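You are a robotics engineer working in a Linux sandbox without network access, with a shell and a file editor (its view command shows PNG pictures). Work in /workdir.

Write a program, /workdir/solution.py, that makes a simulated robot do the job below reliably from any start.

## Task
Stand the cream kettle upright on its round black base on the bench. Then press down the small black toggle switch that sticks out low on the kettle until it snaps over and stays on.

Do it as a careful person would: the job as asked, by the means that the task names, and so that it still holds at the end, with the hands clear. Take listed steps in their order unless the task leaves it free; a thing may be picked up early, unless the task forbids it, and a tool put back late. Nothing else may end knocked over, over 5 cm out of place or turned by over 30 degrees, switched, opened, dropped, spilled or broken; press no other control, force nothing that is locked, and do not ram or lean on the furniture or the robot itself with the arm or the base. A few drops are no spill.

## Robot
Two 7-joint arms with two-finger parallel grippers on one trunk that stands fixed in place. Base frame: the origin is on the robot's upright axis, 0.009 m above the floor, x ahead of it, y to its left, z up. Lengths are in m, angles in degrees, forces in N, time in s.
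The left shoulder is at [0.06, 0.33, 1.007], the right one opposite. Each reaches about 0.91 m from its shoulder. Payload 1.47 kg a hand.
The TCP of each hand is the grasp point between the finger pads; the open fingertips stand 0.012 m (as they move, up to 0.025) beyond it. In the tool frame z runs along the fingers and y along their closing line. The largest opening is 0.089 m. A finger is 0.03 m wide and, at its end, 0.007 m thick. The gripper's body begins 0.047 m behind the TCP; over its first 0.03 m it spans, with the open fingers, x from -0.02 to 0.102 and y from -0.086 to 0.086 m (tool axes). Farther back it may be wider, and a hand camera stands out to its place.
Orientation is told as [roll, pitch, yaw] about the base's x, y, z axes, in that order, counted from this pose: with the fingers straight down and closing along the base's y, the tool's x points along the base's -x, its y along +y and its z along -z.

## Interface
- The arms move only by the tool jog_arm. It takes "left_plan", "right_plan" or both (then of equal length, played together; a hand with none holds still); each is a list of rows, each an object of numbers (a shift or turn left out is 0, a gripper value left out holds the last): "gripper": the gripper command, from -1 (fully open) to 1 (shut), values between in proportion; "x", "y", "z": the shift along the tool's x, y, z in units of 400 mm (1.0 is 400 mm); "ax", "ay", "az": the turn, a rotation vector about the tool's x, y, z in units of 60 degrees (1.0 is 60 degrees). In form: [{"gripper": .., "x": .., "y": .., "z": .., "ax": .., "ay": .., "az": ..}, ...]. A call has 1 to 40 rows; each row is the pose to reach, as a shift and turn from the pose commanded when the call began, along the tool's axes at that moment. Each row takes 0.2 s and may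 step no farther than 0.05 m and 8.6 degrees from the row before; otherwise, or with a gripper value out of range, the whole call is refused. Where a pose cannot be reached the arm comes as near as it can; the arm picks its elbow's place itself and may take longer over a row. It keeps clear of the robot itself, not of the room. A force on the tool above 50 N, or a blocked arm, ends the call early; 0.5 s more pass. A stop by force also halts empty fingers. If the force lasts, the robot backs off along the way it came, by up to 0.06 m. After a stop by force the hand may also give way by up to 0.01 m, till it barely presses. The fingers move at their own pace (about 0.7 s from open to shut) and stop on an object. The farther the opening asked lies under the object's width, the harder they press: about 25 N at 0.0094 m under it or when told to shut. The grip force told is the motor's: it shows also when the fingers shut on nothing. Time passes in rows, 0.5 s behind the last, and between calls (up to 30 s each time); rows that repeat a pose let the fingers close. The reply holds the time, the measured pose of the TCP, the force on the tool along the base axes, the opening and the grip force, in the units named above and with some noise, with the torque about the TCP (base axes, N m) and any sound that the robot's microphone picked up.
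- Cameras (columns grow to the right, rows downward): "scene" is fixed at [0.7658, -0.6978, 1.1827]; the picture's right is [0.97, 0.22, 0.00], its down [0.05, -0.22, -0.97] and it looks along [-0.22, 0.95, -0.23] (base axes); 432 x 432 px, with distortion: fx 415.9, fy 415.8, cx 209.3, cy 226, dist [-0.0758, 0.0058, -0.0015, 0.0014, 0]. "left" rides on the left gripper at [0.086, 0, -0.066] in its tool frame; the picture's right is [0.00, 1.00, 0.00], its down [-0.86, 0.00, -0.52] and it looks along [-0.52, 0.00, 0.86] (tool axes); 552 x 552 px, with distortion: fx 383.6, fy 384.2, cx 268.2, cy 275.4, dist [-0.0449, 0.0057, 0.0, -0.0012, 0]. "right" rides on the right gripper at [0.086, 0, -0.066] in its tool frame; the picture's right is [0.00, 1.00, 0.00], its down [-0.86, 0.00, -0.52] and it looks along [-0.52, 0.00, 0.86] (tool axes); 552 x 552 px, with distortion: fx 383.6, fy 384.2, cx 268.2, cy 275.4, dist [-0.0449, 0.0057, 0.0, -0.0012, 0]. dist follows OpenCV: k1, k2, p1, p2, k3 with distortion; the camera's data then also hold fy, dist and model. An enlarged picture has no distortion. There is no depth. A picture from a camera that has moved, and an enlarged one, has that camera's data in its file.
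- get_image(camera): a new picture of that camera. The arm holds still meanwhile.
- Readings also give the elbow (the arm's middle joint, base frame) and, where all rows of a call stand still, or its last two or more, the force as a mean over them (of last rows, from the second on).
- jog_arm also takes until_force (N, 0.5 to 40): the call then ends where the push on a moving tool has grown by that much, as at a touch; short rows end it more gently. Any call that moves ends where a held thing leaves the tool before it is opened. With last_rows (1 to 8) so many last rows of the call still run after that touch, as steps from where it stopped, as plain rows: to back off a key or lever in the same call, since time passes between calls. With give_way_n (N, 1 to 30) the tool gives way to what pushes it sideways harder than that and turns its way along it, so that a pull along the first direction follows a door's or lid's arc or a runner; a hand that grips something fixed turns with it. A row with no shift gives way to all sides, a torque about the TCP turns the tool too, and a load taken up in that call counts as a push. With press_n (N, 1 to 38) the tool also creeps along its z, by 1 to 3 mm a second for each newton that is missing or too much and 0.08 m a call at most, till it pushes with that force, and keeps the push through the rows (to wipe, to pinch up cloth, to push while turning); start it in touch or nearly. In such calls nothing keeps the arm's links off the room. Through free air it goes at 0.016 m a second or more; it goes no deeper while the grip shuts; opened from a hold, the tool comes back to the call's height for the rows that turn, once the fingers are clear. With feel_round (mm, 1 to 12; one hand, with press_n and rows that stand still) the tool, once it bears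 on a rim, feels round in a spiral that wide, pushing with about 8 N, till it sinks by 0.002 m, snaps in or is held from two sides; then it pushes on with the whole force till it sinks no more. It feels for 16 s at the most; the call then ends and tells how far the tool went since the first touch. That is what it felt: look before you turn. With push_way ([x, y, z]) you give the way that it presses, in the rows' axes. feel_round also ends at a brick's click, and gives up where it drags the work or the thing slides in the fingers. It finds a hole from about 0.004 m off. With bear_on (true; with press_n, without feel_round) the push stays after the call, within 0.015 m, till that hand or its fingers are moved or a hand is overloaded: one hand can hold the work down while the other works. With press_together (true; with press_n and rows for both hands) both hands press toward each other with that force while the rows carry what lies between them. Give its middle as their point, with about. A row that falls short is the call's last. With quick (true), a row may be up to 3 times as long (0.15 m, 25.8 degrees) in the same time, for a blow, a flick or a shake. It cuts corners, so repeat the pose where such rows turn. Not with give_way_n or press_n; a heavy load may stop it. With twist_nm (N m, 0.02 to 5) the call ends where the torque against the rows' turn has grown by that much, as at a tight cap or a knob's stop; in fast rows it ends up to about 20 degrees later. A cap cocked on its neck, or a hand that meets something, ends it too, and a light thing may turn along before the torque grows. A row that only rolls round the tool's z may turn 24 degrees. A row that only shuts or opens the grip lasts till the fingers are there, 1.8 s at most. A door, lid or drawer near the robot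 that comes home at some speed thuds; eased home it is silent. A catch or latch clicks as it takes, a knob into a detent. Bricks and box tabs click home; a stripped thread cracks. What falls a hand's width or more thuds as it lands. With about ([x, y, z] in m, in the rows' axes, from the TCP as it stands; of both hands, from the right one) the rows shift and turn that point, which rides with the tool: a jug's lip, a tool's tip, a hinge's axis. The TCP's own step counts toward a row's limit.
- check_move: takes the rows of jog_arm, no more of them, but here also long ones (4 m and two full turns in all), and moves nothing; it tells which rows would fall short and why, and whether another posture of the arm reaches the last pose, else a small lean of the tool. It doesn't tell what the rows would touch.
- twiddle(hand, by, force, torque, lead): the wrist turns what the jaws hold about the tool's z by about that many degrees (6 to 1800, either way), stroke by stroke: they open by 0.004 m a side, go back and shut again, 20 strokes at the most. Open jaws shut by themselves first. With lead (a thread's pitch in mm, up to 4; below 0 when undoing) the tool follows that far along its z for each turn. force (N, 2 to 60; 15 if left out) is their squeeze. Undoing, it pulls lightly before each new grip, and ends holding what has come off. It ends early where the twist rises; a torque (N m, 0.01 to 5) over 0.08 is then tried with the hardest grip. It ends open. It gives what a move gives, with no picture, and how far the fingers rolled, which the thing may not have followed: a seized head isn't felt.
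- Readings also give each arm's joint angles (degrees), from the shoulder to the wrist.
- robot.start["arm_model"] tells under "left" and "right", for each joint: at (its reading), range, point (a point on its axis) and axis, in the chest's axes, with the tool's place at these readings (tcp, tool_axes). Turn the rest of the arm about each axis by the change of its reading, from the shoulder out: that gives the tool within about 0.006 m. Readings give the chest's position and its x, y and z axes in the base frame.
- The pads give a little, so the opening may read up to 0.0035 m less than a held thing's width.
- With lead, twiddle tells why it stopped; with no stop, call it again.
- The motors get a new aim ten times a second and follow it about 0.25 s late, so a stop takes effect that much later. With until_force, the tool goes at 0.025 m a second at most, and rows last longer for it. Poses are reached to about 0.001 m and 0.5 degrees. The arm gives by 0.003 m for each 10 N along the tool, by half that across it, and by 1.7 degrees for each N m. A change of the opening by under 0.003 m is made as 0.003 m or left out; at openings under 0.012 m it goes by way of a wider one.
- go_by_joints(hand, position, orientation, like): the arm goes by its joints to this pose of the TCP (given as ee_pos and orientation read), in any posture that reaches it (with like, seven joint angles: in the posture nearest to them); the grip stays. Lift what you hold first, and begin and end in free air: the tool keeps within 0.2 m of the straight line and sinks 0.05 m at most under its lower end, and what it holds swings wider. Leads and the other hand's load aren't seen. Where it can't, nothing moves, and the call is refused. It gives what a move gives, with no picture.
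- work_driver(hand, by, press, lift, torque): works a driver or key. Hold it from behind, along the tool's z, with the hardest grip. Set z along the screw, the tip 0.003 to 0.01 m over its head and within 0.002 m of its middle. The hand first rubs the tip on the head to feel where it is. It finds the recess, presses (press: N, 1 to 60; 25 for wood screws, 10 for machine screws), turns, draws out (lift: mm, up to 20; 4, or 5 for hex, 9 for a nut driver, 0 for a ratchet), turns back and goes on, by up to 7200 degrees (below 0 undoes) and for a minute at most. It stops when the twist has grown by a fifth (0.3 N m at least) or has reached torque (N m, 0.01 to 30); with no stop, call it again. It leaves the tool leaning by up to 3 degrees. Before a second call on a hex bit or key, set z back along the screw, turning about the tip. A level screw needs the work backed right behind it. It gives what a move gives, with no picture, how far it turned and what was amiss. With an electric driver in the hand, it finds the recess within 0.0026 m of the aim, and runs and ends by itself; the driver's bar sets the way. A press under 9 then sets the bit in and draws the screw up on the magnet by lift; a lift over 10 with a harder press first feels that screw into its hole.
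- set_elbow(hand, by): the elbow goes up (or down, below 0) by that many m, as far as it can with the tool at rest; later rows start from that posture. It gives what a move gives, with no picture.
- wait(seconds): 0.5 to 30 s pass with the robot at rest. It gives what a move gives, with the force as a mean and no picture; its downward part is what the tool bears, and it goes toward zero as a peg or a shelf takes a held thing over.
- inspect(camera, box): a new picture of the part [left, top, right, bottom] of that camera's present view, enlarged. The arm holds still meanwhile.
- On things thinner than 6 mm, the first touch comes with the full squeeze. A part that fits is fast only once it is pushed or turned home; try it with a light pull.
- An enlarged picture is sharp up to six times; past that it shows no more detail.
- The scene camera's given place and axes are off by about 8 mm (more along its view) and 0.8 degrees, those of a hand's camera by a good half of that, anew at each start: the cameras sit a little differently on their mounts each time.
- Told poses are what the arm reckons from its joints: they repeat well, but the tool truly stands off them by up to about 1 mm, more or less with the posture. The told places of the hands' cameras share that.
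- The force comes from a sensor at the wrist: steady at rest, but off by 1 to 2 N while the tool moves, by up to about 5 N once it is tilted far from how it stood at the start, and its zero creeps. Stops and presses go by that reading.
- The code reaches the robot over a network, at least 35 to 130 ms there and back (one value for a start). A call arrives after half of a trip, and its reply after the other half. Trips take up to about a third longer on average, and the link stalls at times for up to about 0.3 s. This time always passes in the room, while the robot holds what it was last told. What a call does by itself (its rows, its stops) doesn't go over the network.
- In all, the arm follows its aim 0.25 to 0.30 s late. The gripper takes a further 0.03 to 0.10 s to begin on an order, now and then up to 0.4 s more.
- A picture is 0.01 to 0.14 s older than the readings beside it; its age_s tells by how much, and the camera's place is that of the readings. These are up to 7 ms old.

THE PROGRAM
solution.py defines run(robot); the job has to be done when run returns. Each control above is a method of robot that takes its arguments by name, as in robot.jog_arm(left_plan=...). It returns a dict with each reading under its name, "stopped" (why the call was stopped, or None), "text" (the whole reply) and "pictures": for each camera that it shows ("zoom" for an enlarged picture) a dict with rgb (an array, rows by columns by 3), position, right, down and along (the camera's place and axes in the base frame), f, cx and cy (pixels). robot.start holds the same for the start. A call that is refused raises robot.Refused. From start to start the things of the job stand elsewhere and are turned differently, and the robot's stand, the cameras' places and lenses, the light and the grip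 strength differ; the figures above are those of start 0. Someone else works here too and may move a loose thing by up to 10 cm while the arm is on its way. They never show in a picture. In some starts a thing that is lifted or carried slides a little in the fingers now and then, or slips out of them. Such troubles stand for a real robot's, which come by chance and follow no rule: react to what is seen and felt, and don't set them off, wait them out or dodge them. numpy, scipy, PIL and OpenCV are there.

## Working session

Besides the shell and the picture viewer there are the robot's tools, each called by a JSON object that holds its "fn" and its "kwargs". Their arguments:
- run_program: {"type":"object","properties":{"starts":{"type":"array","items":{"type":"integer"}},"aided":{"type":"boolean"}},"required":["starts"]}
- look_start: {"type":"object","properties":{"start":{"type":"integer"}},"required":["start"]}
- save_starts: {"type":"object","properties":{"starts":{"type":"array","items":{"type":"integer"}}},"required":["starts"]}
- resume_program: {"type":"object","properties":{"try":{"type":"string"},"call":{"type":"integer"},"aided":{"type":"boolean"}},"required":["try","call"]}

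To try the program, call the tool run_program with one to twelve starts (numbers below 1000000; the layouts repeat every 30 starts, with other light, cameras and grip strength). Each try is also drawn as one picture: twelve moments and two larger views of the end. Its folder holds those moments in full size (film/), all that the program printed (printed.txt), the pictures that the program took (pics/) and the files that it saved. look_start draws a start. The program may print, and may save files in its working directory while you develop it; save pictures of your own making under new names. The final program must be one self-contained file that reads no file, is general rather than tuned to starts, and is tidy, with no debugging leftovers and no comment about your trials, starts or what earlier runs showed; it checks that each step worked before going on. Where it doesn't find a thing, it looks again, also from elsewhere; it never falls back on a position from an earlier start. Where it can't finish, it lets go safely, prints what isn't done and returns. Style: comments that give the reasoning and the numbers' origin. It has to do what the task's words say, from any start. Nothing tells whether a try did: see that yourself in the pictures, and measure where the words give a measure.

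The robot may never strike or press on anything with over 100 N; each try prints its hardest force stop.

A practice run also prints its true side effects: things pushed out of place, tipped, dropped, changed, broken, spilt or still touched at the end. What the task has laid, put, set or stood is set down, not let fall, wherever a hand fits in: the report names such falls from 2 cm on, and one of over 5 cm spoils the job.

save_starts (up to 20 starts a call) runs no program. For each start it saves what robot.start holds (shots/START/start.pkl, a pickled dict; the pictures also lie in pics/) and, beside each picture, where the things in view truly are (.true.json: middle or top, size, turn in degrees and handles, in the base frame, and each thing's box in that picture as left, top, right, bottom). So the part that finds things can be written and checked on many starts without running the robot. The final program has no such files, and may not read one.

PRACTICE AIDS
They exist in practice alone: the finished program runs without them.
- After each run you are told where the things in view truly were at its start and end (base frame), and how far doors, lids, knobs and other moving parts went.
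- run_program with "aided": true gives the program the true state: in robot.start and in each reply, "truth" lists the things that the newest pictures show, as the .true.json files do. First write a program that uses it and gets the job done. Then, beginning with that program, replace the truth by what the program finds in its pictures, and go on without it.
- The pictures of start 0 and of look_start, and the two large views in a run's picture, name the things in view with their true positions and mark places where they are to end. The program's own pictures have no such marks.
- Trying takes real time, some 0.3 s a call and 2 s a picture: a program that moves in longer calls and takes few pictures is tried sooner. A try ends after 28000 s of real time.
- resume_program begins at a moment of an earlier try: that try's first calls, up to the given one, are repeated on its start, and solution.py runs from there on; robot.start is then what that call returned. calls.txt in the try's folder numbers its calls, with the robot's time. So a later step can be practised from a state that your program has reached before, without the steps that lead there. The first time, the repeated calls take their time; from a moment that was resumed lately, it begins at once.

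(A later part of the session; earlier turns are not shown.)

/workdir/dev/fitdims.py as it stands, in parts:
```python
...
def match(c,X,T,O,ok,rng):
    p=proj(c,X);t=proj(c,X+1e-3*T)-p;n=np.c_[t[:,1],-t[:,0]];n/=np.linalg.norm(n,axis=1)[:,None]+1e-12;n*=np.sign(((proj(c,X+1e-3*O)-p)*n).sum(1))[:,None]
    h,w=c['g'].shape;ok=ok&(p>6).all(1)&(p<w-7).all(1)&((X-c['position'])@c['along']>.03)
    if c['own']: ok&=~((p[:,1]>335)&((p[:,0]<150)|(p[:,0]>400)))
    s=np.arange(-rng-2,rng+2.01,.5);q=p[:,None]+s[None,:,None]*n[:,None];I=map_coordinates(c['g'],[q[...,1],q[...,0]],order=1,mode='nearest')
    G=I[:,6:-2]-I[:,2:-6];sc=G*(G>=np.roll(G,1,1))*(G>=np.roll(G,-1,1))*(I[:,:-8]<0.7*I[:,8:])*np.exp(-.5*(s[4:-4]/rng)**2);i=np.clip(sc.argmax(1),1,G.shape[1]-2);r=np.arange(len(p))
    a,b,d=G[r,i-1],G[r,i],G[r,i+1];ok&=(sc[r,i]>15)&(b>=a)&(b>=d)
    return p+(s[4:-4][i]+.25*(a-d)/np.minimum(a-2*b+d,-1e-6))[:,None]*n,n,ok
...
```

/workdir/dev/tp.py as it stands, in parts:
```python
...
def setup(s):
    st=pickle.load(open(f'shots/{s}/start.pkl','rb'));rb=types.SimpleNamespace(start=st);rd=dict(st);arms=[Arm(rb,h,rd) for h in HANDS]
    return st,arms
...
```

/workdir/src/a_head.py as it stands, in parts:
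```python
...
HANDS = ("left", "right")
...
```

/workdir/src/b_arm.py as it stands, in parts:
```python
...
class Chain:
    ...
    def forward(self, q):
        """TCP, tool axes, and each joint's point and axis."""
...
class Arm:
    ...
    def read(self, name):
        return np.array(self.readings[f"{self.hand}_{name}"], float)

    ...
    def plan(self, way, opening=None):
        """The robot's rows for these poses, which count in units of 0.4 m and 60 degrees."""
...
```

```bash
cd /workdir && cat src/d_plan.py
```

```text
# ---------------------------------------------------------------- planning

# The grip on the handle's upright, low enough for the open inner finger to pass under the top bar.
# The upright stays on the pads' front half, because the fingertips fold over one that lies deeper.
GRIP_POINT, GRIP_SHORT = np.array([0.1228, 0.0, 0.125]), 0.003
# Rolled by this much, the fingers' edges bear 0.05 m apart, and the kettle's 1.5 N m about the
# handle just balances the squeeze.  A little dip keeps the wrist well above the bench.
GRIP_ROLL, GRIP_DIPS = 27.0, (10.0, 0.0, 22.0)
GRIP_WIDTH = 0.042              # the opening at which both edges touch the handle
GRIP_OPENING = GRIP_WIDTH + 0.018
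STAND_OFF = 0.08                # the hand takes its last look from this far back
CARRY_HEIGHT = BASE_RIM + 0.014     # clears the base, yet a slip would hardly be a fall
HOVER = 0.35                    # over the bench; swings this high pass over all that stands on it
LEAST_REACH, AMPLE_REACH = 0.012, 0.08  # reach to spare
STOP_GAP = BASE_RADIUS + KETTLE_SPAN    # a stop on the bench keeps this far from the base's middle
SPECKS = 5                      # so many points of clutter may be mere specks on the bench
SLIDE_HEIGHT = 0.065            # above the switch, and less than the foot's radius so that it won't tip
SLIDE_RADIUS = body_radius(SLIDE_HEIGHT)
RUB_RADIUS = 0.065              # the bench's friction acts this far out, between a full foot's 0.052 and its rim
SLIP_ANGLE = 20.0               # a fingertip slips on the smooth body where its push would slant more
PRESS_RADIUS = 0.114            # middle of the paddle
TIP_EDGE = np.array([-0.015, 0.0, FINGERTIP])   # the edge of the shut fingertips, away from the camera

CAMERA_PLACE, CAMERA_LEAN = np.array([0.086, 0.0, -0.066]), 31.0    # on the hand, from its description

# A move puts the tool at a pose in the kettle's frame, and takes it along as that frame goes to a goal.
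Move = namedtuple("Move", "arm tool goal loaded")
Route = namedtuple("Route", "hover posture room sweep")


def parts_gap(points):
    """Distance from the kettle's handle, knob, spout and switch; all in its frame."""
    spout = [TUBE_RADIUS - FOOT_RADIUS, 0, BODY_TOP - TUBE_RADIUS]
    parts = np.vstack([HANDLE_LINE(np.linspace(0, 0.217, 20)), KNOB_MIDDLE, spout,
                       PRESS_RADIUS * heading(SWITCH_BEARING) + SWITCH_PIVOT[1] * UP])
    return cdist(points.reshape(-1, 3), parts).min(axis=1).reshape(points.shape[:-1]) - TUBE_RADIUS


def kettle_gap(points):
    """Distance from the whole kettle, in its frame."""
    height = np.minimum(points[..., 2], LID_MIDDLE[2] + LID_AXES[2])
    body = np.hypot(np.maximum(level_norm(points) - body_radius(height), 0), points[..., 2] - height)
    return np.minimum(body, parts_gap(points))


def hand_gap(tool, balls=HAND_BALLS, gap=kettle_gap):
    """Distance from the kettle to these balls of the hand."""
    return np.min(gap(tool.apply(balls[:, :3])) - balls[:, 3])


@cache
def grip_poses():
    """Tool poses on the handle from either side, with the camera on top and leaning outward; each with a cost."""
    return [(Pose(GRIP_POINT, tool_axes(90 * side, dip, GRIP_ROLL * side)).backed(GRIP_SHORT),
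             abs(dip - GRIP_DIPS[0]) / 40) for side in (1, -1) for dip in GRIP_DIPS]


@cache
def slide_poses(back):
    """Tool poses whose shut fingertips touch the body at this bearing."""
    spot = SLIDE_RADIUS * heading(back) + SLIDE_HEIGHT * UP
    poses = []
    for aside in (-90, -65, -40, -15, 15, 40, 65, 90):
        # The dip lifts the hand over low things on the bench, and the roll turns its camera outward.
        R = tool_axes(back + 180 - aside, 30, np.sign(aside) * 90)
        # Fingers that lie along the body reach past the spot and push with their sides.
        poses.append(Pose(spot - R @ TIP_EDGE, R).backed(-FINGERTIP / 2 if abs(aside) == 90 else 0.0))
    return poses


@cache
def press_poses():
    """Tool poses that touch the paddle and clear the kettle, each with a cost for its slant."""
    spot, poses = paddle_point(PRESS_RADIUS, 0.0, PADDLE_TOP, 0), []
    for aside in range(-90, 91, 15):
        for dip in (35, 45, 55):
            R = tool_axes(SWITCH_BEARING + 180 + aside, dip)
            poses.append((Pose(spot - R @ TIP_EDGE, R), 0.3 * (aside / 90) ** 2 + abs(dip - 45) / 100))
    return [(tool, cost) for tool, cost in poses if hand_gap(tool) > 0.012]


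def spare_reach(arm, tool, places, yaws, loaded):
    """Reach that is left with the tool held so on a kettle at these places and yaws."""
    axes = turn(UP, yaws)
    return arm.chain.spare_reach(places + axes @ tool.p, axes @ tool.R[:, 2], places if loaded else None)


def strain(arm, tool, places, yaws, loaded=False):
    """Cost of holding the tool so on a kettle at these places and yaws, where a whole carry counts 1."""
    spare, axes = spare_reach(arm, tool, places, yaws, loaded), turn(UP, yaws)
    bend = wrap(bearing(axes @ tool.R[:, 2]) - bearing(places + axes @ tool.p - arm.chain.shoulder))
    # The last centimetres of reach leave no room for corrections, and a hand that points
    # across the arm swings the wrist out wide among the other things.
    cost = 2 * np.clip(1 - spare / AMPLE_REACH, 0, None) ** 2 + 0.5 * (bend / 90) ** 4
    return np.where(spare > LEAST_REACH, cost, np.inf)


def clutter(views, kettle):
    """Points round the kettle that no camera shows as bare bench: other things, and all beyond the edge."""
    x, y = np.meshgrid(*2 * [np.arange(-0.3, 0.3, 0.006)])      # finer than the edge's brown strip
    cells = kettle.p + np.column_stack([x.ravel(), y.ravel(), np.zeros(x.size)])
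    bare, hidden = False, True
    for view in views:
        rays = (view.pose.p - cells) / (view.pose.p[2] - kettle.p[2])
        behind = np.any([kettle_gap(kettle.inverse().apply(cells + height * rays)) < 0.02
                         for height in np.arange(0, KETTLE_HEIGHT, 0.02)], axis=0)
        bare |= view.shares(view.bare(), cells[:, None], view.robot_depth(), ~behind[:, None])[0] > 0.5
        hidden &= behind
    return cells[~bare & ~hidden]


def stops(kettle, base, in_the_way):
    """Places to change the grip: on the line from kettle to base, and nearer to the robot where the bench is bare."""
    span = level_norm(base - kettle.p)
    shares = 1 - np.arange(0, span - STOP_GAP, 0.03)[:, None] / span
    rows = [base + shares * (kettle.p - base) * [1, 1, 0]]
    for _ in range(3):
        nearer = rows[-1] - 0.035 * heading(bearing(rows[-1]))
        met = np.sum(level_norm(nearer[:, None] - in_the_way) < FOOT_RADIUS + 0.03, axis=1)
        rows.append(nearer[(met <= SPECKS) & (level_norm(nearer - base) > STOP_GAP)])
    return np.vstack(rows)


def carries(arms, kettle, base, in_the_way):
    """The carries that may come next, each with the cost of the whole job by way of it."""
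    places = np.vstack([base + BASE_FLOOR * UP, stops(kettle, base, in_the_way)])
    yaws = np.arange(0, 360, 10.0)
    holds = [(arm, grip, 1 + cost, strain(arm, grip, places[:, None], yaws, True))
             for arm in arms for grip, cost in grip_poses()]

    # What is left to do from each place and yaw: on the base the press, elsewhere further carries.
    rest = np.full((len(places), len(yaws)), np.inf)
    rest[0] = np.min([strain(arm, tool, places[0], yaws) + cost for arm in arms for tool, cost in press_poses()], 0)
    for _ in range(3):
        rest[1:] = np.min([cost + table + np.min(table + rest) for _, _, cost, table in holds], axis=0)[1:]

    swing = np.abs(wrap(yaws - kettle.yaw))
    rest[(level_norm(places - kettle.p)[:, None] < 0.004) & (swing < 20)] = np.inf      # that would change nothing
    for arm, grip, cost, table in holds:
        total = cost + strain(arm, grip, kettle.p, kettle.yaw, True) + table + rest + swing / 400
        for place, yaw in zip(*np.unravel_index(np.argsort(total, axis=None)[:16], total.shape)):
            yield total[place, yaw], Move(arm, grip, upright(places[place], yaws[yaw]), True)


def pushed(kettle, tip, shift):
    """Where the kettle goes when a fingertip on its body moves by this much.  Off its middle, the push turns it."""
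    for place in tip + np.linspace(0, 1, 7)[1:, None] * shift:
        inward, middle = bearing(kettle.p - place), kettle.apply(BALANCE_POINT)
        lever = np.cross(UP, place - middle) / RUB_RADIUS
        give = np.eye(3) + np.outer(lever, lever)       # how the touched point moves under a push
        slant = wrap(bearing(np.linalg.solve(give, shift)) - inward)
        push = heading(inward + np.clip(slant, -SLIP_ANGLE, SLIP_ANGLE))
        push *= max(0.0, SLIDE_RADIUS - level_norm(kettle.p - place)) / (heading(inward) @ give @ push)
        yaw = kettle.yaw + np.degrees(lever @ push / RUB_RADIUS)
        kettle = upright(middle + push - turn(UP, yaw) @ BALANCE_POINT, yaw)
    return kettle


def slides(arms, kettle, base, in_the_way):
    """Straight pushes that slide or turn the kettle over bare bench, so that its handle is better to reach."""
    def reach(pose):
        # The turn may come out a third more or less than reckoned.
        yaws = kettle.yaw + wrap(pose.yaw - kettle.yaw) * np.array([2, 4]) / 3
        return min(AMPLE_REACH, max(spare_reach(arm, grip, pose.p, yaws, True).min()
                                    for arm in arms for grip, _ in grip_poses()))

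    def clear(tool):
        # The hand's flat side faces the kettle, and is 0.012 m slimmer than its balls.
        return hand_gap(tool) > -0.007 and hand_gap(tool, finger_balls(0), parts_gap) > 0.008

    def met(pose):
        # The handle's lower end is 0.03 m up, and a push may go 0.02 m astray.
        return np.sum(kettle_gap(pose.inverse().apply(in_the_way + 0.03 * UP)) < 0.02)

    least_reach, most_met = reach(kettle) + 0.01, met(kettle) + SPECKS
    for back in range(45, 316, 15):
        tip = kettle.apply(SLIDE_RADIUS * heading(back))
        for slant in (-30, -18, -8, 0, 8, 18, 30):
            step, moved = 0.025 * heading(kettle.yaw + back + 180 + slant), kettle
            for count in range(1, 7):
                moved, goal = pushed(moved, tip + (count - 1) * step, step), kettle.shifted(count * step)
                if met(moved) > most_met or level_norm(moved.p - base) < min(STOP_GAP, level_norm(kettle.p - base)):
                    break
                gained = reach(moved)
                if gained < least_reach:
                    continue
                # A push is not exact, and one may not be enough, so each centimetre gained counts by itself.
                rest = [cost for cost, _ in carries(arms, moved, base, in_the_way)] if gained > LEAST_REACH else []
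                rest = min(rest + [8.0]) + 40 * (AMPLE_REACH - gained)
                for tool in slide_poses(back):
                    if clear(tool) and clear(moved.inverse() @ goal @ tool):
                        for arm in arms:
                            cost = strain(arm, tool, np.array([kettle.p, goal.p]), kettle.yaw).sum()
                            yield cost + rest + 0.05 * count, Move(arm, tool, goal, False)


def presses(arms, kettle):
    for arm in arms:
        for tool, cost in press_poses():
            yield strain(arm, tool, kettle.p, kettle.yaw) + cost, Move(arm, tool, kettle, False)


def hover_over(arm, pose, bench):
    """Where the hand changes between swinging and jogging: high, and a little nearer to stay in reach."""
    return pose.shifted((bench + HOVER - pose.p[2]) * UP + 0.05 * heading(bearing(arm.chain.shoulder - pose.p)))


def follow(chain, q, steps, bench):
    """The least room that each posture leaves on these steps, and the middles of the balls that the arm sweeps.

    A step is a pose of the tool, one of the kettle, and whether the hand bears it.
    Each kind of room counts from 0, which is too tight, to 1, which is plenty.
    """
    rooms, sweep = [np.ones(len(q)), (chain.joint_room(q) - 4) / 26], []
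    links = slice(2, len(LINK_RADII))       # those that reach over the bench
    for tool, kettle, loaded in steps:
        before, (q, there) = q, chain.solve(q, tool, 6)
        middles, radii = chain.balls(q, GRIP_OPENING)
        rooms += [np.where(there, (chain.joint_room(q) - 4) / 26, -1),
                  (60 - np.degrees(np.abs(q - before).max(axis=1))) / 40,
                  ((kettle_gap(kettle.inverse().apply(middles[:, links])) - radii[links]).min(axis=1) - 0.02) / 0.04,
                  ((middles[..., 2] - radii)[:, links].min(axis=1) - bench - 0.03) / 0.1]
        if loaded:
            rooms.append((chain.spare_torque(q, kettle.apply(BALANCE_POINT)) - 2) / 6)
        sweep.append(middles)
    return np.min(rooms, axis=0), sweep


def find_route(arm, hover, steps, kettle, bench):
    """The posture at the hover pose that leaves most room on the swing there and on these steps, or None."""
    chain = arm.chain
    seeds = np.random.default_rng(0).uniform(0.8 * chain.low, 0.8 * chain.high, (150, 7))
    first, there = chain.solve(np.vstack([arm.joints, chain.rest, seeds]), hover, 40)
    for posture in arm.missed:
        there &= np.degrees(np.abs(first - posture)).max(axis=1) > OTHER_POSTURE
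    first = first[there]
    if not len(first):
        return None

    room, sweep = follow(chain, first, steps, bench)
    for share in np.linspace(0, 1, 12)[1:]:
        middles, radii = chain.balls(arm.joints + share * (first - arm.joints), GRIP_OPENING)
        room = np.min([room, ((kettle_gap(kettle.inverse().apply(middles)) - radii).min(axis=1) - 0.02) / 0.04,
                       ((middles[..., 2] - radii)[:, 2:].min(axis=1) - bench - 0.1) / 0.1], axis=0)
        sweep.append(middles)
    # Among roomy postures a near one is best, since it makes the smallest swing.
    best = np.argmax(np.where(room > 0, room - np.degrees(np.abs(first - arm.joints)).mean(axis=1) / 150, -9))
    return Route(hover, first[best], room[best], (np.array(sweep)[:, best], radii)) if room[best] > 0 else None


def steps_of(move, kettle, bench):
    """The hover pose, and the steps from it down and in to the kettle, on to the goal, and out and up again."""
    arm, tool, goal, loaded = move
    way_in, way_out = ([pose, pose.backed(STAND_OFF), hover_over(arm, pose.backed(STAND_OFF), bench)]
                       for pose in (kettle @ tool, goal @ tool))
    steps = [(pose, kettle, False) for pose in fill_in(way_in[::-1], 0.05, 10)]
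    steps += [(pose @ tool, pose, loaded) for pose in [kettle] + fill_in([kettle, goal], 0.04, 8)]
    steps += [(pose, goal, False) for pose in fill_in(way_out, 0.05, 10)]
    return way_in[-1], steps


def manages(arm, steps, bench):
    """Whether the arm gets through these steps from the posture it has, using up half of a plan's margins."""
    return follow(arm.chain, arm.joints[None], steps, bench)[0][0] > -0.15


def choose(options, kettle, bench):
    """The move with the least sum of cost and want of room, and its route; or None."""
    best, least = None, np.inf
    for cost, move in sorted(options, key=lambda option: option[0])[:60]:
        if cost >= least - 0.2:             # no later one can be much better
            break
        route = find_route(move.arm, *steps_of(move, kettle, bench), kettle, bench)
        if route and cost + 1 - route.room < least:
            best, least = (move, route), cost + 1 - route.room
    return best


def lookouts(arm, target, bench, sweep):
    """Tool poses from which this arm's camera sees the target past the other arm's sweep, best first."""
    middles, radii = sweep
    near = np.linalg.norm(middles[:, -1] - target, axis=1) < 0.3
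    blockers = middles[near].reshape(-1, 3), np.tile(radii, near.sum())
    marks = target + FOOT_RADIUS * heading(np.arange(0, 360, 45.0))
    ahead = bearing(target - arm.chain.shoulder)
    options = []
    for aside in range(-45, 91, 15):
        for reach in (0.24, 0.31, 0.38):
            eye = arm.chain.shoulder + reach * heading(ahead + arm.side * aside)
            eye[2] = bench + HOVER + 0.04
            dip = np.degrees(np.arctan2(eye[2] - target[2], level_norm(target - eye)))
            R = tool_axes(bearing(target - eye), dip + CAMERA_LEAN, 180)
            pose = Pose(eye - R @ CAMERA_PLACE, R)
            spans = np.linalg.norm(pose.apply(HAND_BALLS[:, :3])[:, None, None] - middles, axis=-1)
            gap = (spans - radii - HAND_BALLS[:, 3, None, None]).min()
            if gap > 0.08:
                hidden = behind_balls(marks, eye, *blockers).mean()
                options.append((np.linalg.norm(target - eye) + 0.3 * hidden - min(gap, 0.2), pose))
    return [pose for _, pose in sorted(options, key=lambda option: option[0])]
```

```bash
cd /workdir && cat src/e_job.py; cat dev/build.sh; cat dev/wrap.py; cat dev/sum.py
```

```text
# ---------------------------------------------------------------- the job

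GUARD = 6.0             # a push that tells of a touch: the force reading is off by up to 2 N while moving
HANGING, RESTING = 9.0, 3.0         # of the kettle's 14 N the hand bears more, or less, than this
WHOLE_KETTLE = 0.17     # radius of a ball round its middle that holds all of it
PRESS_FORCES = (12.0, 17.0, 22.0, 25.0)     # the kettle would tip at about 28 N on the paddle
ROUNDS = 16             # a plain job takes two moves, an awkward one with mishaps about eight


class Job:
    def __init__(self, robot):
        self.robot = robot
        readings = dict(robot.start)
        self.arms = [Arm(robot, hand, readings) for hand in HANDS]
        self.world, self.expected = Estimate(), None    # expected: the kettle's pose by the last look or move
        self.views = []
        self.seated = self.switched_on = False
        self.presses = 0
        self.setbacks = []                              # the moves that did not work

    def other(self, arm):
        return self.arms[1 - self.arms.index(arm)]

    # ------------------------------------------------------------ looking

    def pictures(self):
        """A picture from each camera, then enlarged ones of the place where the kettle should be."""
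        views = [View(self.robot.get_image(camera=camera)["pictures"][camera], camera, self.arms)
                 for camera in CAMERAS]
        for camera, view in zip(CAMERAS, views):
            box = self.expected and view.box_round(self.expected.p + 0.1 * UP, WHOLE_KETTLE)
            if box:
                views.append(View(self.robot.inspect(camera=camera, box=box)["pictures"]["zoom"], camera, self.arms))
        return views

    def take_in(self, views, held=False):
        """Bring the estimate up to date.  False if the views don't show both kettle and base."""
        found = locate(self.world, views, self.expected)
        if found is None:
            return False
        kettle, offset = found.kettle, level_norm(found.kettle.p - found.base)
        # Resting on the dish's rim, the kettle would stand 3 mm higher and lean by over 2 degrees.
        self.seated = (not held and offset < 0.005 and kettle.tilt < 1.2
                       and abs(kettle.p[2] - found.bench - BASE_FLOOR) < 0.003)
        if self.seated or (not held and offset > BASE_RADIUS + FOOT_RADIUS and kettle.tilt < 3):
            found.stand_level(BASE_FLOOR if self.seated else 0.0)
        if not self.seated or found.shows_switch(0.0):
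            self.switched_on = False
        self.world, self.expected, self.views = found, found.kettle, views
        return True

    def look(self, held=False):
        if not self.take_in(self.pictures(), held):
            raise Trouble("the pictures don't show both kettle and base")
        return self.world.kettle

    def watch(self, arm, target, sweep=None, rank=0):
        """Aim this arm's camera at the target, from a place outside the other arm's sweep."""
        if sweep is None:
            middles, radii = self.other(arm).balls()
            sweep = middles[None], radii
        kettle, bench = self.expected or self.world.kettle, self.world.bench
        for pose in lookouts(arm, target, bench, sweep)[rank:rank + 6]:
            route = find_route(arm, pose, [], kettle, bench)
            if route and arm.swing_to(pose, route.posture):
                return True
        return False

    def survey(self):
        """Look with both hands where the things should be, then from elsewhere, then all along the bench."""
        target = ((self.expected or self.world.kettle).p + self.world.base) / 2
        places = [target, target] + [turn(UP, angle) @ WORK_PLACE for angle in (0, -35, 35, -70, 70)]
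        for number, place in enumerate(places):
            for arm in self.arms:
                self.watch(arm, place + 0.05 * UP, rank=8 * (number % 2))
            if self.take_in(self.pictures()):
                return
            if number == 1:                 # what was known may have been wrong
                self.world, self.expected = Estimate(), None
        raise GiveUp("kettle and base can't both be seen")

    # ------------------------------------------------------------ the moves

    def perform(self, move, route, opening, work):
        """Go down to the stand-off pose, check that nothing has been moved, work, and go up again."""
        arm, planned = move.arm, self.world

        def check_places():
            kettle = self.look()
            shift = max(level_norm(kettle.p - planned.kettle.p), level_norm(self.world.base - planned.base))
            if shift > 0.015 or abs(wrap(kettle.yaw - planned.kettle.yaw)) > 6:
                raise Trouble("the kettle or its base has been moved")
            return kettle

        if not self.watch(self.other(arm), (planned.kettle.p + move.goal.p) / 2 + 0.05 * UP, route.sweep):
            raise Trouble("the other arm finds no place out of the way")
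        arm.set_fingers(opening)
        if not arm.swing_to(route.hover, route.posture):
            raise Trouble("the arm finds no way to the kettle")
        kettle, bench = check_places(), self.world.bench
        if not manages(arm, steps_of(move, kettle, bench)[1], bench):
            raise Trouble("the arm came into a posture that does not suit the move")
        try:
            if not arm.move(kettle @ move.tool.backed(STAND_OFF), until_force=GUARD):
                raise Trouble("the hand did not get down to the kettle")
            work(move, check_places())
        finally:
            self.withdraw(arm)

    def withdraw(self, arm):
        """Up to where the arm may swing, but never with a finger caught in the handle."""
        for _ in range(3):
            arm.move(hover_over(arm, arm.aim, self.world.bench), until_force=GUARD)
            if arm.pose.p[2] > self.world.bench + HOVER - 0.05:
                return
            arm.move(arm.aim.backed(0.04), until_force=GUARD)
        raise GiveUp("the hand does not come free")

    def carry(self, move, kettle):
        """Grip the handle and take the kettle to the goal.  Whatever happens, it is set down before the hand opens."""
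        arm, grip, goal, _ = move
        empty = arm.feel()

        def take(kettle, *goals, **options):
            """Take the kettle from this pose toward the goals, and see where it then is."""
            hold = kettle.inverse() @ arm.aim
            steps = [(pose @ hold, pose, True) for pose in fill_in([kettle, *goals], 0.01, 3)]
            way = [tool for tool, _, _ in steps]
            if not manages(arm, steps, self.world.bench) or not arm.reaches(way):
                raise Trouble("the arm can't take the kettle there")
            arrived = arm.play(way, **options)
            self.expected = arm.pose @ hold.inverse()
            # A jerk in the grip also stops the arm.  That is no harm if the kettle then hangs free and level.
            if not arrived and not arm.readings["stopped"]:
                raise Trouble("the arm gives way under the kettle")
            force = arm.feel() - empty
            if -force[2] < HANGING or level_norm(force) > GUARD:
                raise Trouble("the kettle no longer hangs free in the hand")
            kettle = self.look(held=True)
            if kettle.tilt > 12:
                raise Trouble("the kettle has slipped")
            return kettle

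        try:
            if not arm.move(kettle @ grip, until_force=GUARD):
                raise Trouble("the fingers met something on their way in")
            kettle = self.look()
            if np.linalg.norm((kettle @ grip).p - arm.pose.p) > 0.006:      # they have 0.009 m a side
                raise Trouble("the handle is not between the fingers")
            arm.set_fingers(0)
            if abs(arm.read("width") - GRIP_WIDTH) > 0.007:
                raise Trouble("the fingers missed the handle")
            kettle = take(kettle, self.lifted(kettle))
            onto_base = goal.p[2] > self.world.bench + BASE_FLOOR / 2
            # Each leg starts from a new look.  If all are used up, the next look tells what is left to do.
            for _ in range(8):
                leg = self.leg_to_base(kettle, goal.yaw) if onto_base else self.leg_to_stop(kettle, goal)
                if not leg:
                    break
                kettle = take(kettle, *leg, until_force=GUARD)
        finally:
            self.set_down(arm, empty)

    def lifted(self, kettle):
        return upright([*kettle.p[:2], self.world.bench + CARRY_HEIGHT], kettle.yaw)

    def leg_to_stop(self, kettle, goal):
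        there = level_norm(kettle.p - goal.p) < 0.015 and abs(wrap(kettle.yaw - goal.yaw)) < 6
        return [] if there else [self.lifted(kettle), self.lifted(goal)]

    def leg_to_base(self, kettle, yaw):
        """Up to the base, which may have been moved; then over its middle; then down to just above its rim."""
        offset, rise = level_norm(kettle.p - self.world.base), kettle.p[2] - self.world.bench
        above = upright(self.world.base + (BASE_RIM + 0.005) * UP, yaw)
        if offset > 0.01:
            share = 1 - STOP_GAP / offset if offset > STOP_GAP + 0.06 else 1.0
            return [self.lifted(kettle), self.lifted(kettle).toward(self.lifted(above), share)]
        # The dish's sloping rim takes up what is left.
        return [] if offset < 0.002 and kettle.tilt < 1.0 and rise < BASE_RIM + 0.008 else [above]

    def set_down(self, arm, empty):
        """Lower the hand till it bears nothing, open it, and draw it out of the handle."""
        for _ in range(15):
            bears = (empty - arm.feel())[2]
            if bears < RESTING:
                break
            if bears > HANGING:
                arm.move(arm.aim.shifted(-0.05 * UP), step=0.002, until_force=bears - RESTING)
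            else:
                arm.move(arm.aim.shifted(-0.0015 * UP))
        arm.set_fingers(GRIP_OPENING)
        # A kettle that has slid in the grip leaves less room under its top bar.
        lower = arm.aim.shifted(-0.005 * UP)
        arm.move(lower, lower.backed(STAND_OFF), until_force=GUARD)
        on_base = level_norm(self.expected.p - self.world.base) < 0.01
        self.expected = upright([*self.expected.p[:2], self.world.bench + BASE_FLOOR * on_base], self.expected.yaw)

    def slide(self, move, kettle):
        """Push the body along with the shut fingertips."""
        arm, tool, goal, _ = move
        try:
            if not arm.move(kettle @ tool.backed(0.01), until_force=GUARD):
                raise Trouble("the fingers met something on their way to the kettle")
            arrived = arm.move(kettle @ tool, goal @ tool, until_force=KETTLE_WEIGHT)   # more than any friction
            self.expected = arm.pose @ tool.inverse()
            if not arrived:
                raise Trouble("the kettle does not slide")
        finally:
            arm.move(arm.aim.backed(STAND_OFF), until_force=GUARD)

    def press(self, move, kettle):
        """Push the paddle down, harder at each try, and see whether it stays down."""
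        if self.presses == len(PRESS_FORCES):
            raise GiveUp("the switch does not stay down")
        arm, force, touch = move.arm, PRESS_FORCES[self.presses], kettle @ move.tool
        above = touch.shifted(0.008 * UP)
        try:
            if not arm.move(above, until_force=GUARD):
                raise Trouble("the fingers met something on their way to the switch")
            self.presses += 1
            # The paddle goes down by 0.011 m, and the arm gives by about 0.0006 m for each newton.
            arm.move(touch.shifted(-(0.011 + 0.0006 * force) * UP), step=0.001, until_force=force)
            arm.move(above, step=0.01)
        finally:
            arm.move(arm.aim.backed(STAND_OFF), step=0.01)
        self.look()
        self.switched_on = self.seated and self.world.shows_switch(SWITCH_TRAVEL)
        if not self.switched_on:
            raise Trouble("the switch is not down")

    def next_move(self):
        """Press if the kettle is seated; else, or if no arm reaches the switch, carry; else slide."""
        kettle, base = self.world.kettle, self.world.base
        if kettle.tilt > 25:
            raise GiveUp("the kettle has fallen over")
        in_the_way = clutter(self.views[:2], upright([*kettle.p[:2], self.world.bench], kettle.yaw))
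        kinds = [(self.carry, GRIP_OPENING, lambda: carries(self.arms, kettle, base, in_the_way))]
        if self.seated:
            kinds.insert(0, (self.press, 0.0, lambda: presses(self.arms, kettle)))
        elif kettle.tilt < 1:
            kinds.append((self.slide, 0.0, lambda: slides(self.arms, kettle, base, in_the_way)))
        for work, opening, options in kinds:
            plan = choose(((cost + self.doubt(move), move) for cost, move in options()), kettle, self.world.bench)
            if plan:
                try:
                    return self.perform(*plan, opening, work)
                except Trouble as why:
                    self.setbacks.append(plan[0])
                    return print(f"Looking again: {why}.")
        raise GiveUp("no arm reaches " + ("it" if self.seated else "the kettle's handle"))

    def doubt(self, move):
        """Extra cost of a move like one that did not work, so that others get their turn."""
        return 0.3 * sum(old.arm is move.arm and np.allclose(old.tool.R, move.tool.R) for old in self.setbacks)

    def do(self):
        self.take_in([View(self.robot.start["pictures"][camera], camera, self.arms) for camera in CAMERAS])
        for _ in range(ROUNDS):
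            self.survey()
            if self.seated and self.switched_on:
                return
            self.next_move()
        raise GiveUp("too many moves did not work")


def run(robot):
    job = Job(robot)
    try:
        job.do()
        print("Done: the kettle stands on its base and its switch is on.")
    except (GiveUp, robot.Refused) as why:
        missing = "the switch is not on" if job.seated else "the kettle is not on its base and the switch is not on"
        print(f"Not done: {missing}, because {why}.")
#!/bin/bash
# usage: build.sh [extra dev files...]
cd /workdir && cat src/a_head.py src/b_arm.py src/c_vision.py src/d_plan.py src/e_job.py "$@" > solution.py && python3 -m py_compile solution.py && wc -l solution.py

# ======== DEV LOGGING ========
import time as _time
np.set_printoptions(precision=1, suppress=True, linewidth=250)
_LOG = open("log.txt", "w")
def _log(*a):
    print(*a, file=_LOG, flush=True)
class _Spy:
    def __init__(s, robot):
        s._r = robot; s.start = robot.start; s.Refused = robot.Refused; s.n = 0; s.T = {}; s.note(robot.start)
    def note(s, r):
        for t in r.get("truth") or []:
            s.T[t["name"] + ("_goal" if "top" in t else "")] = t
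    def __getattr__(s, name):
        f = getattr(s._r, name)
        def call(**kw):
            s.n += 1
            try: r = f(**kw)
            except s.Refused as e:
                _log(f"  #{s.n} {name} REFUSED {e}"); raise
            s.note(r)
            if name == "check_move" and "every row" not in r["text"]: _log(f"  #{s.n} check_move", r["text"][:400].replace("\n", " "))
            if name in ("jog_arm", "go_by_joints", "wait", "set_elbow"):
                h = kw.get("hand") or ("left" if "left_plan" in kw else "right" if "right_plan" in kw else s.h)
                s.h = h
                g = lambda k: r[h + "_" + k]
                opt = {k: v for k, v in kw.items() if k in ("until_force", "give_way_n")}
                snd = [l for l in r["text"].split("\n") if "sound" in l.lower() or "heard" in l.lower()]
                _log(f"  #{s.n} t{r['clock']} {name} {h} {len(kw.get(h+'_plan',[]))} {opt} p{g('ee_pos')} o{g('orientation')} F{g('contact_force')} T{g('torque')} w{g('width')} g{g('gripper_force')} q{np.round(g('joint angles')).astype(int).tolist()} {r['stopped'] or ''} {snd or ''}")
            return r
        return call
_play = Arm.play
def _play2(self, way, opening=None, **o):
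    ok = _play(self, way, opening, **o)
    _log("      off", (self.pose.p - way[-1].p) * 1000, way[-1].turn_to(self.pose), "" if ok else "SHORT")
    return ok
Arm.play = _play2
_take = Job.take_in
def _take2(self, views, *a, **k):
    t = _time.process_time(); ok = _take(self, views, *a, **k); e = self.world; T = self.robot.T
    msg = f"LOOK #{self.robot.n} {len(views)}v {_time.process_time()-t:.1f}s {'ok' if ok else 'FAILED'} K{np.round(e.kettle.p*1000,1)} yaw {e.kettle.yaw:.1f} tilt {e.kettle.tilt:.1f} rel{(e.kettle.p-e.base)*1000} sw {e.switch:.1f} seated {self.seated} sup {[round(float(e.support(i)),2) for i in range(4)]} n{e.tested.sum(0).astype(int)}"
    if "kettle" in T and "kettle base_goal" in T:
        k = T["kettle"]; c = np.array(k["centre"]) - e.kettle.R @ [0.0316, 0, 0.098]
        b = np.array(T["kettle base_goal"]["top"]) - BASE_FLOOR * UP
        msg += f"\n     ERR K{(e.kettle.p-c)*1000} yaw {wrap(e.kettle.yaw-k['yaw']):.1f} B{(e.base-b)*1000} | true rel{(c-b)*1000} tilt {k['tilt']} sw {T.get('kettle switch',{}).get('now')} lid {T.get('kettle lid',{}).get('now')}"
    _log(msg); return ok
Job.take_in = _take2
_perform = Job.perform
def _perform2(self, m, r, *a):
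    _log(f"PLAN {a[-1].__name__} {m.arm.hand} goal {np.round(m.goal.p*1000)} yaw {m.goal.yaw:.0f} course {bearing(m.tool.R[:,2]):.0f} dip {-np.degrees(np.arcsin(m.tool.R[2,2])):.0f} room {r.room:.2f} q{np.degrees(r.posture).round()}")
    try: return _perform(self, m, r, *a)
    except Trouble as e:
        _log("TROUBLE", e); raise
Job.perform = _perform2
_run = run
def run(robot):
    _run(_Spy(robot))
_clutter = clutter; _NC = [0]
def clutter(views, kettle):
    import pickle
    pts = _clutter(views, kettle); _NC[0] += 1
    im = np.full((300, 300, 3), 255, np.uint8)
    for p in (pts - kettle.p) * 500: cv2.circle(im, (int(150 - p[1]), int(150 - p[0])), 2, (0, 0, 0), -1)
    cv2.circle(im, (150, 150), 39, (0, 0, 255), 1); cv2.imwrite(f"clutter{_NC[0]}.png", im)
    if _NC[0] == 1:
        pickle.dump(([{k: (tuple(v) if isinstance(v, Pose) else v.astype(np.float16) if k in ("rgb", "grey") else v) for k, v in w.__dict__.items() if k not in ("dark", "pale")} for w in views], tuple(kettle)), open("views.pkl", "wb"))
    return pts
_manages = manages
def manages(arm, steps, bench):
    _log(f"ROOM {follow(arm.chain, arm.joints[None], steps, bench)[0][0]:.2f}")
    return _manages(arm, steps, bench)
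"""one block per run: plans, troubles, rooms, worst lag, tilt, seat offset"""
import sys,glob,re
import numpy as np
for d in sorted(glob.glob(sys.argv[1]),key=lambda d:int(d.split('start')[1])):
    try: L=open(d+'/log.txt').read().split('\n')
    except FileNotFoundError: continue
    out=[];lag=0;w=[]
    for i,l in enumerate(L):
        if l.startswith('PLAN'): f=l.split();out.append(f"\n   {f[1]} {f[2][0]} d{l.split('dip ')[1].split()[0]} plan {l.split('room ')[1].split()[0]}:")
        elif l.startswith('ROOM'): out.append(l[5:])
        elif l.startswith('TROUBLE') or 'REFUSED' in l or 'check_move' in l: out.append('!'+l.strip()[:90])
        elif l.startswith('LOOK') and 'FAILED' in l: out.append('!'+l[:22])
        m=re.match(r"\s*#(\d+) t(\S+) (\w+) (\w+) (\d+) (\{.*?\}) p(\[.*?\]) o(\[.*?\]) F(\[.*?\]) T(\[.*?\]) w(\S+) g(\S+) q(\[.*?\]) (.*)", l)
        if m:
            g=m.groups();F=eval(g[8])
            if g[2]=='jog_arm':
                off=np.linalg.norm([float(x) for x in L[i+1].split('[')[1].split(']')[0].split()]) if L[i+1].startswith('      off') else 0
                if 'stopped' in g[13] and g[4]!='25': out.append(f'(#{g[0]} stop F{F} w{g[10]} g{g[11]})')
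                elif 'stopped' not in g[13] and off>6: out.append(f'(#{g[0]} off {off:.0f})')
            if 'heard' in g[13]: out.append(f"[#{g[0]} {g[13].split('heard: ')[1][:-2]} {F[2]}]")
    e=[l for l in L if 'true rel' in l]
    print(d.split('/')[1],(re.sub(r'\s+',' ',e[-1].split('|')[1]) if e else ''),' '.join(out))
```

```bash
cd /workdir && ls runs && python3 dev/sum.py 'runs/013*' | cut -c1-330; grep -n -B3 -A1 REFUSED runs/013_start27/log.txt | cut -c1-420
```

```text
003_start1
004_start2
005_start2
006_start0
006_start14
006_start21
006_start25
006_start5
006_start8
007_start0
008_start0
009_start0
010_start0
011_start0
011_start11
011_start12
011_start17
011_start19
011_start8
012_start17
013_start1
013_start10
013_start11
013_start17
013_start2
013_start27
013_start3
013_start4
013_start5
013_start6
013_start7
013_start9
013_start1  true rel[-0.8 1.5 15.6] tilt 0 sw 14.0 lid -0.0 
   carry l d10 plan 0.68: 0.67 0.80 0.67 0.99 0.99 
   press l d45 plan 1.00: 1.00 [#96 click 3.9]
013_start2  true rel[ 0.7 -0.4 15.6] tilt 0 sw 14.0 lid -0.0 
   carry l d22 plan 1.00: 0.95 1.00 1.00 0.96 0.97 
   press l d45 plan 1.00: 1.00 [#93 click 5.6]
013_start3  true rel[ 0.2 -0.8 15.6] tilt 0 sw 14.0 lid -0.0 
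   carry l d22 plan 0.78: 0.79 0.92 1.00 1.00 1.00 
   press l d45 plan 1.00: 1.00 [#98 click 6.4]
013_start4  true rel[-0.7 2.2 15.6] tilt 0 sw 14.0 lid -0.0 
   carry l d10 plan 0.61: 0.59 0.69 0.81 
   carry r d10 plan 0.95: 0.99 1.00 1.00 1.00 1.00 
   carry r d10 plan 1.00: 1.00 1.00 1.00 1.00 
   press r d45 plan 1.00: 1.00 [#220 click 5.9]
013_start5  true rel[-0.3 -0.8 15.6] tilt 0 sw 14.0 lid -0.0 
   carry l d22 plan 0.67: 0.66 0.69 0.86 1.00 1.00 
   press l d45 plan 1.00: 1.00 [#98 click 5.3]
013_start6  true rel[ 0.8 0.6 15.6] tilt 0 sw 14.0 lid -0.0 
   carry r d10 plan 0.52: 0.32 !LOOK #30 5v 1.3s FAILE !TROUBLE the pictures don't show both kettle and base 
   carry r d-0 plan 0.46: 0.44 0.43 0.41 0.82 
   press r d45 plan 1.00: 1.00 [#123 click 3.9]
013_start7  true rel[-0.8 2.9 15.6] tilt 0 sw 14.0 lid -0.0 
   carry r d10 plan 0.85: 0.70 0.65 0.74 0.91 
   press l d45 plan 1.00: 1.00 [#96 click 3.4]
013_start9  true rel[-1.4 -0.5 15.6] tilt 0 sw 14.0 lid -0.0 
   carry r d22 plan 1.00: 0.94 1.00 1.00 1.00 1.00 
   press r d45 plan 1.00: 1.00 [#102 click 5.5]
013_start10  true rel[-0.9 -2.3 15.6] tilt 0 sw 14.0 lid -0.0 
   carry r d10 plan 0.51: -0.18 !TROUBLE the arm came into a posture that does not suit the move 
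   carry r d10 plan 0.63: 0.63 0.61 0.80 0.83 
   press r d45 plan 1.00: 1.00 [#102 click 5.7]
013_start11  true rel[ 1.2 -0.9 16.6] tilt 0 sw 14.0 lid -0.0 
   slide l d30 plan 0.93: 0.93 
   carry r d10 plan 0.39: 0.27 0.39 0.35 0.37 0.41 0.41 
   press r d45 plan 1.00: 1.00 [#132 click 3.3]
013_start17  true rel[-0.6 0.2 15.6] tilt 0 sw 14.0 lid -0.0 
   slide r d30 plan 0.81: 0.86 
   carry l d10 plan 0.46: 0.42 0.41 0.52 0.75 0.67 
   press r d45 plan 0.98: 1.00 [#121 click 7.7]
013_start27  true rel[ 0.8 2. 15.7] tilt 0 sw 14.0 lid -0.0 
   carry r d10 plan 1.00: 0.87 0.93 0.94 1.00 1.00 
   press r d45 plan 0.73: !#83 go_by_joints REFUSED it found no way there; nothing moved !TROUBLE the arm finds no way to the kettle 
   press r d55 plan 0.92: !#93 go_by_joints REFUSED it found no way there; nothing moved !TROUBLE the arm finds no way to the kettle 
   press r d35 plan 0.88: !#103 go_by_joints REFUSED it found no way there; nothing moved !TROUBLE the arm finds no way to the kettle 
   press r d45 plan 0.69: 1.00 (#126 off 6) [#126 click 8.9]
71-  #81 t109.8 go_by_joints left 0 {} p[0.4245, 0.1411, 1.242] o[-0.1, -39.4, -93.5] F[0.2, 0.0, -0.1] T[-0.01, 0.02, -0.02] w0.0889 g0.1 q[7, -16, -2, 98, 39, 95, 96]  
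72-  #82 t111.6 jog_arm right 4 {} p[0.3672, -0.6455, 1.1486] o[0.2, 18.4, -45.6] F[0.8, 0.8, 0.1] T[-0.12, 0.12, 0.06] w0.0 g21.7 q[-93, 25, 68, 67, -18, 120, -164]  
73-      off [-0.1  0.1  0.1] [-0.  -0.   0.1] 
74:  #83 go_by_joints REFUSED it found no way there; nothing moved
75-TROUBLE the arm finds no way to the kettle
--
81-  #91 t117.9 go_by_joints left 0 {} p[0.425, 0.1413, 1.2406] o[-0.1, -39.3, -93.3] F[0.2, -0.1, -0.2] T[0.0, 0.02, -0.01] w0.0889 g0.1 q[-10, -16, 11, 97, 43, 98, 93]  
82-  #92 t119.4 jog_arm right 4 {} p[0.3676, -0.6453, 1.1485] o[0.2, 18.4, -45.6] F[0.7, 0.8, 0.1] T[-0.12, 0.09, 0.05] w0.0 g21.9 q[-93, 25, 68, 67, -18, 120, -164]  
83-      off [0.4 0.2 0. ] [-0.  -0.   0.1] 
84:  #93 go_by_joints REFUSED it found no way there; nothing moved
85-TROUBLE the arm finds no way to the kettle
--
91-  #101 t126.6 go_by_joints left 0 {} p[0.4257, 0.1422, 1.2409] o[-0.1, -39.7, -93.3] F[0.3, -0.5, 0.1] T[0.05, 0.02, -0.02] w0.0889 g0.1 q[-11, -16, 12, 97, 43, 98, 93]  
92-  #102 t128.0 jog_arm right 4 {} p[0.3678, -0.6453, 1.1472] o[0.2, 18.4, -45.5] F[0.8, 0.8, 0.1] T[-0.12, 0.1, 0.06] w0.0 g21.3 q[-93, 25, 68, 68, -18, 120, -164]  
93-      off [0. 0. 0.] [-0.1  0.   0. ] 
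94:  #103 go_by_joints REFUSED it found no way there; nothing moved
95-TROUBLE the arm finds no way to the kettle
```

```bash
cd /workdir && grep -n -B6 -A4 FAILED runs/013_start6/log.txt | cut -c1-330; cat dev/tp.py; cat dev/cover.py
```

```text
16-      off [ 1.1 -0.9  0.3] [-0.1 -0.2  0. ] 
17-LOOK #23 5v 0.1s ok K[802.2  37.7 851.4] yaw -172.9 tilt 0.1 rel[-41.6 273.6   0.2] sw 0.3 seated False sup [0.9, 0.88, 0.87, 0.89] n[334 450  63 184]
18-     ERR K[-2.1 -2.3  4.4] yaw 0.1 B[-2.2 -0.9  3.8] | true rel[-41.7 275.   -0.4] tilt 0 sw -0.0 lid -0.0
19-  #24 t28.2 wait right 0 {} p[0.691, -0.0596, 0.9911] o[68.4, 61.3, -12.2] F[1.9, 0.6, 0.4] T[-0.07, 0.05, 0.29] w0.06 g0.1 q[148, -68, -114, 73, 26, 63, -128]  
20-  #25 t32.0 jog_arm right 3 {'until_force': 6.0} p[0.6815, 0.0195, 0.9767] o[68.4, 61.4, -12.1] F[1.9, 0.3, 0.2] T[-0.03, 0.04, 0.28] w0.06 g0.1 q[156, -68, -115, 74, 28, 55, -129]  
21-      off [ 0.7  0.1 -0.3] [ 0.  -0.2  0.1] 
22:LOOK #30 5v 1.3s FAILED K[802.2  37.7 851.4] yaw -172.9 tilt 0.1 rel[-41.6 273.6   0.2] sw 0.3 seated False sup [0.9, 0.88, 0.87, 0.89] n[334 450  63 184]
23-     ERR K[-2.1 -2.3  4.4] yaw 0.1 B[-2.2 -0.9  3.8] | true rel[-41.7 275.   -0.4] tilt 0 sw -0.0 lid -0.0
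24-  #31 t35.0 wait right 0 {} p[0.6817, 0.0192, 0.977] o[68.4, 61.3, -12.2] F[2.1, 0.6, 0.4] T[-0.06, 0.05, 0.31] w0.06 g0.0 q[156, -68, -115, 74, 28, 55, -129]  
25-  #32 t36.4 jog_arm right 4 {} p[0.6818, 0.0192, 0.977] o[68.4, 61.3, -12.2] F[2.1, 0.5, 0.4] T[-0.07, 0.05, 0.31] w0.06 g0.0 q[156, -68, -115, 74, 28, 55, -129]  
26-      off [ 1.  -0.2 -0. ] [-0.1 -0.3  0. ] 
import sys,glob,json,pickle,time,types
import numpy as np
src=''.join(open(f'/workdir/src/{n}.py').read() for n in('a_head','b_arm','c_vision','d_plan'));exec(src)
np.set_printoptions(precision=2,suppress=True,linewidth=200)
def things(s):
    T={}
    for f in glob.glob(f'shots/{s}/pics/*.true.json'):
        for t in json.load(open(f))['things']: T[t['name']+('_goal' if 'top' in t else '')]=t
    return T
def true(s):
    T=things(s)
    k=T['kettle'];c=np.array(k['centre'])-0.0316*heading(k['yaw']);c[2]=k['foot_top_z'][0];b=np.array(T['kettle base_goal']['top']);b[2]=c[2]
    return c,k['yaw'],b
def setup(s):
    st=pickle.load(open(f'shots/{s}/start.pkl','rb'));rb=types.SimpleNamespace(start=st);rd=dict(st);arms=[Arm(rb,h,rd) for h in HANDS]
    return st,arms
def clearance(T,sweep):
    m,r=sweep;out=[]
    for n,t in T.items():
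        if n.startswith('kettle') or 'size' not in t or 'centre' not in t or len(t['size'])<3: continue
        P=upright(t['centre'],t.get('yaw',0)).inverse().apply(m)
        d=np.linalg.norm(np.maximum(np.abs(P)-np.array(t['size'])/2,0),axis=-1)-r
        out.append((round(float(d.min()),3),n))
    return sorted(out)[:1]
def plan_all(arms,k,b,edge=np.zeros((0,3)),T=None):
    out=[]
    for stage in range(7):
        t=time.time();on=level_norm(k.p-b)<0.01
        for kind in ([presses] if on else [])+[carries,slides]:
            c=choose(presses(arms,k) if kind is presses else carries(arms,k,b,edge) if kind is carries else slides(arms,k,b,edge),k,b[2])
            if c: break
        if not c: return out+['NOTHING']
        m,r=c;z=m.tool.R[:,2]
        o=[a for a in arms if a is not m.arm][0];L=lookouts(o,(m.goal.p+k.p)/2,b[2],r.sweep)
        out.append('%s %s c%d d%d room %.2f%s%s %.0fs'%(kind.__name__[:4],m.arm.hand[0],round(float(bearing(z))),round(-np.degrees(np.arcsin(z[2]))),r.room,'' if kind is presses else ' ->(%.2f %.2f) %d'%(*m.goal.p[:2],round(m.goal.yaw)),'' if L else ' NOLOOK',time.time()-t))
        if T and clearance(T,r.sweep) and clearance(T,r.sweep)[0][0]<.06: out[-1]+=str(clearance(T,r.sweep))
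        if kind is slides:
            tip=k.apply(m.tool.apply(TIP_EDGE));n=int(round(np.linalg.norm(m.goal.p-k.p)/.025));st_=(m.goal.p-k.p)/n
            for i in range(n): k=pushed(k,tip+i*st_,st_)
            out[-1]+=' =>(%.2f %.2f) %d'%(*k.p[:2],round(k.yaw))
        else: k=m.goal
        if kind is presses: return out
    return out+['LOOP']
if __name__=='__main__':
  for s in (map(int,sys.argv[1:]) if len(sys.argv)>1 else range(30)):
    st,arms=setup(s);c,yaw,b=true(s);k=upright(c,yaw);print(s,c[:2],round(yaw),b[:2],' | '.join(plan_all(arms,k,b,np.array([[min(c[0],b[0])-.13-x,c[1]+y,c[2]] for x in np.arange(0,.1,.006) for y in np.arange(-.4,.4,.006)]),things(s))),flush=True)
import sys
seed=int(sys.argv[1]);lim=float(sys.argv[2])
exec(open('dev/tp.py').read().split("if __name")[0])
st,arms=setup(0)
L=[true(s) for s in range(30) if s!=27]
rng=np.random.default_rng(seed);t=time.time();n=0;direct=0
while time.time()-t<lim:
    c,_,b=L[rng.integers(len(L))];e=min(c[0],b[0])-.13;c=c+np.r_[rng.normal(0,.03,2),0];k=upright(c,rng.uniform(-180,180))
    if level_norm(c-b)<.2 or c[0]<e+.09: continue
    n+=1;edge=np.array([[e-x,c[1]+y,c[2]] for x in np.arange(0,.1,.006) for y in np.arange(-.6,.6,.006)])
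    if min(c for c,_ in carries(arms,k,b,edge))<2: direct+=1;continue
    r=plan_all(arms,k,b,edge)
    import re
    print(c[:2],round(k.yaw),b[:2],' '.join(x[:6]+(x[x.index('=>'):] if '=>' in x else '') for x in r),flush=True)
print(n,direct)
```

```bash
cd /workdir && cat > dev/sw.py <<'EOF'
import re
exec(open('dev/tp.py').read().split("if __name")[0])
rows=[]
for d in sorted(glob.glob(sys.argv[1])):
    s=int(d.split('start')[1]);st,arms=setup(s%30);A=dict(zip(HANDS,arms));q={h:A[h].joints for h in HANDS};plan=None
    try: L=open(d+'/log.txt').read().split('\n')
    except FileNotFoundError: continue
    def dev(h,a,b):
        P=A[h].chain.forward(a+np.linspace(0,1,25)[:,None]*(b-a))[0];S=P[0]+np.linspace(0,1,40)[:,None]*(P[-1]-P[0])
        return cdist(P,S).min(1).max(),min(P[0,2],P[-1,2])-P[:,2].min(),np.degrees(np.abs(b-a).max())
    for l in L:
        if l.startswith('PLAN'): plan=(l.split()[2],np.radians([float(x) for x in l.split('q[')[1].rstrip(']').split()]))
        if 'go_by_joints REFUSED' in l: rows.append((*dev(plan[0],q[plan[0]],plan[1]),'REFUSED',d[5:],l.split()[0]))
        m=re.match(r"\s*#(\d+) t(\S+) (\w+) (\w+) .* q(\[.*?\])", l)
        if m:
            h=m[4];n=np.radians(eval(m[5]))
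            if m[3]=='go_by_joints': rows.append((*dev(h,q[h],n),'ok',d[5:],m[1]))
            q[h]=n
print(len(rows))
for r in sorted(rows,reverse=True)[:14]: print('%.2f %.2f %.0f'%r[:3],*r[3:])
print()
for r in sorted(rows,key=lambda r:-r[1])[:10]: print('%.2f %.2f %.0f'%r[:3],*r[3:])
print([r for r in rows if r[3]!='ok'])
EOF
OMP_NUM_THREADS=1 python3 dev/sw.py 'runs/01[13]*'
```

```text
288
0.86 0.00 244 REFUSED 013_start27 #83
0.85 0.00 231 REFUSED 013_start27 #93
0.82 0.00 229 REFUSED 013_start27 #103
0.43 0.00 187 ok 011_start19 123
0.30 0.00 169 ok 011_start19 56
0.29 0.00 169 ok 011_start11 37
0.27 0.00 158 ok 013_start2 72
0.27 0.01 262 ok 013_start11 37
0.26 0.06 161 ok 013_start10 27
0.26 0.00 234 ok 011_start12 62
0.25 0.00 167 ok 011_start11 138
0.24 0.05 205 ok 011_start8 11
0.24 0.00 140 ok 013_start3 11
0.24 0.00 107 ok 011_start11 47

0.20 0.18 124 REFUSED 011_start12 #51
0.13 0.12 94 ok 011_start19 121
0.12 0.12 271 ok 013_start4 1
0.12 0.11 78 ok 011_start11 38
0.11 0.11 76 ok 013_start5 75
0.10 0.09 106 ok 013_start9 112
0.09 0.09 69 ok 013_start2 73
0.12 0.08 140 ok 013_start5 107
0.09 0.08 280 ok 011_start17 9
0.08 0.07 94 ok 011_start11 64
[(np.float64(0.20123282581896132), np.float64(0.18417814831067925), np.float64(124.00000000000003), 'REFUSED', '011_start12', '#51'), (np.float64(0.08829878015207153), np.float64(0.0), np.float64(114.00000000000001), 'REFUSED', '011_start19', '#122'), (np.float64(0.858201976248489), np.float64(0.0), np.float64(244.0), 'REFUSED', '013_start27', '#83'), (np.float64(0.846684650797919), np.float64(0.0), np.float64(230.99999999999997), 'REFUSED', '013_start27', '#93'), (np.float64(0.8241340624616996), np.float64(0.0), np.float64(229.0), 'REFUSED', '013_start27', '#103')]
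```

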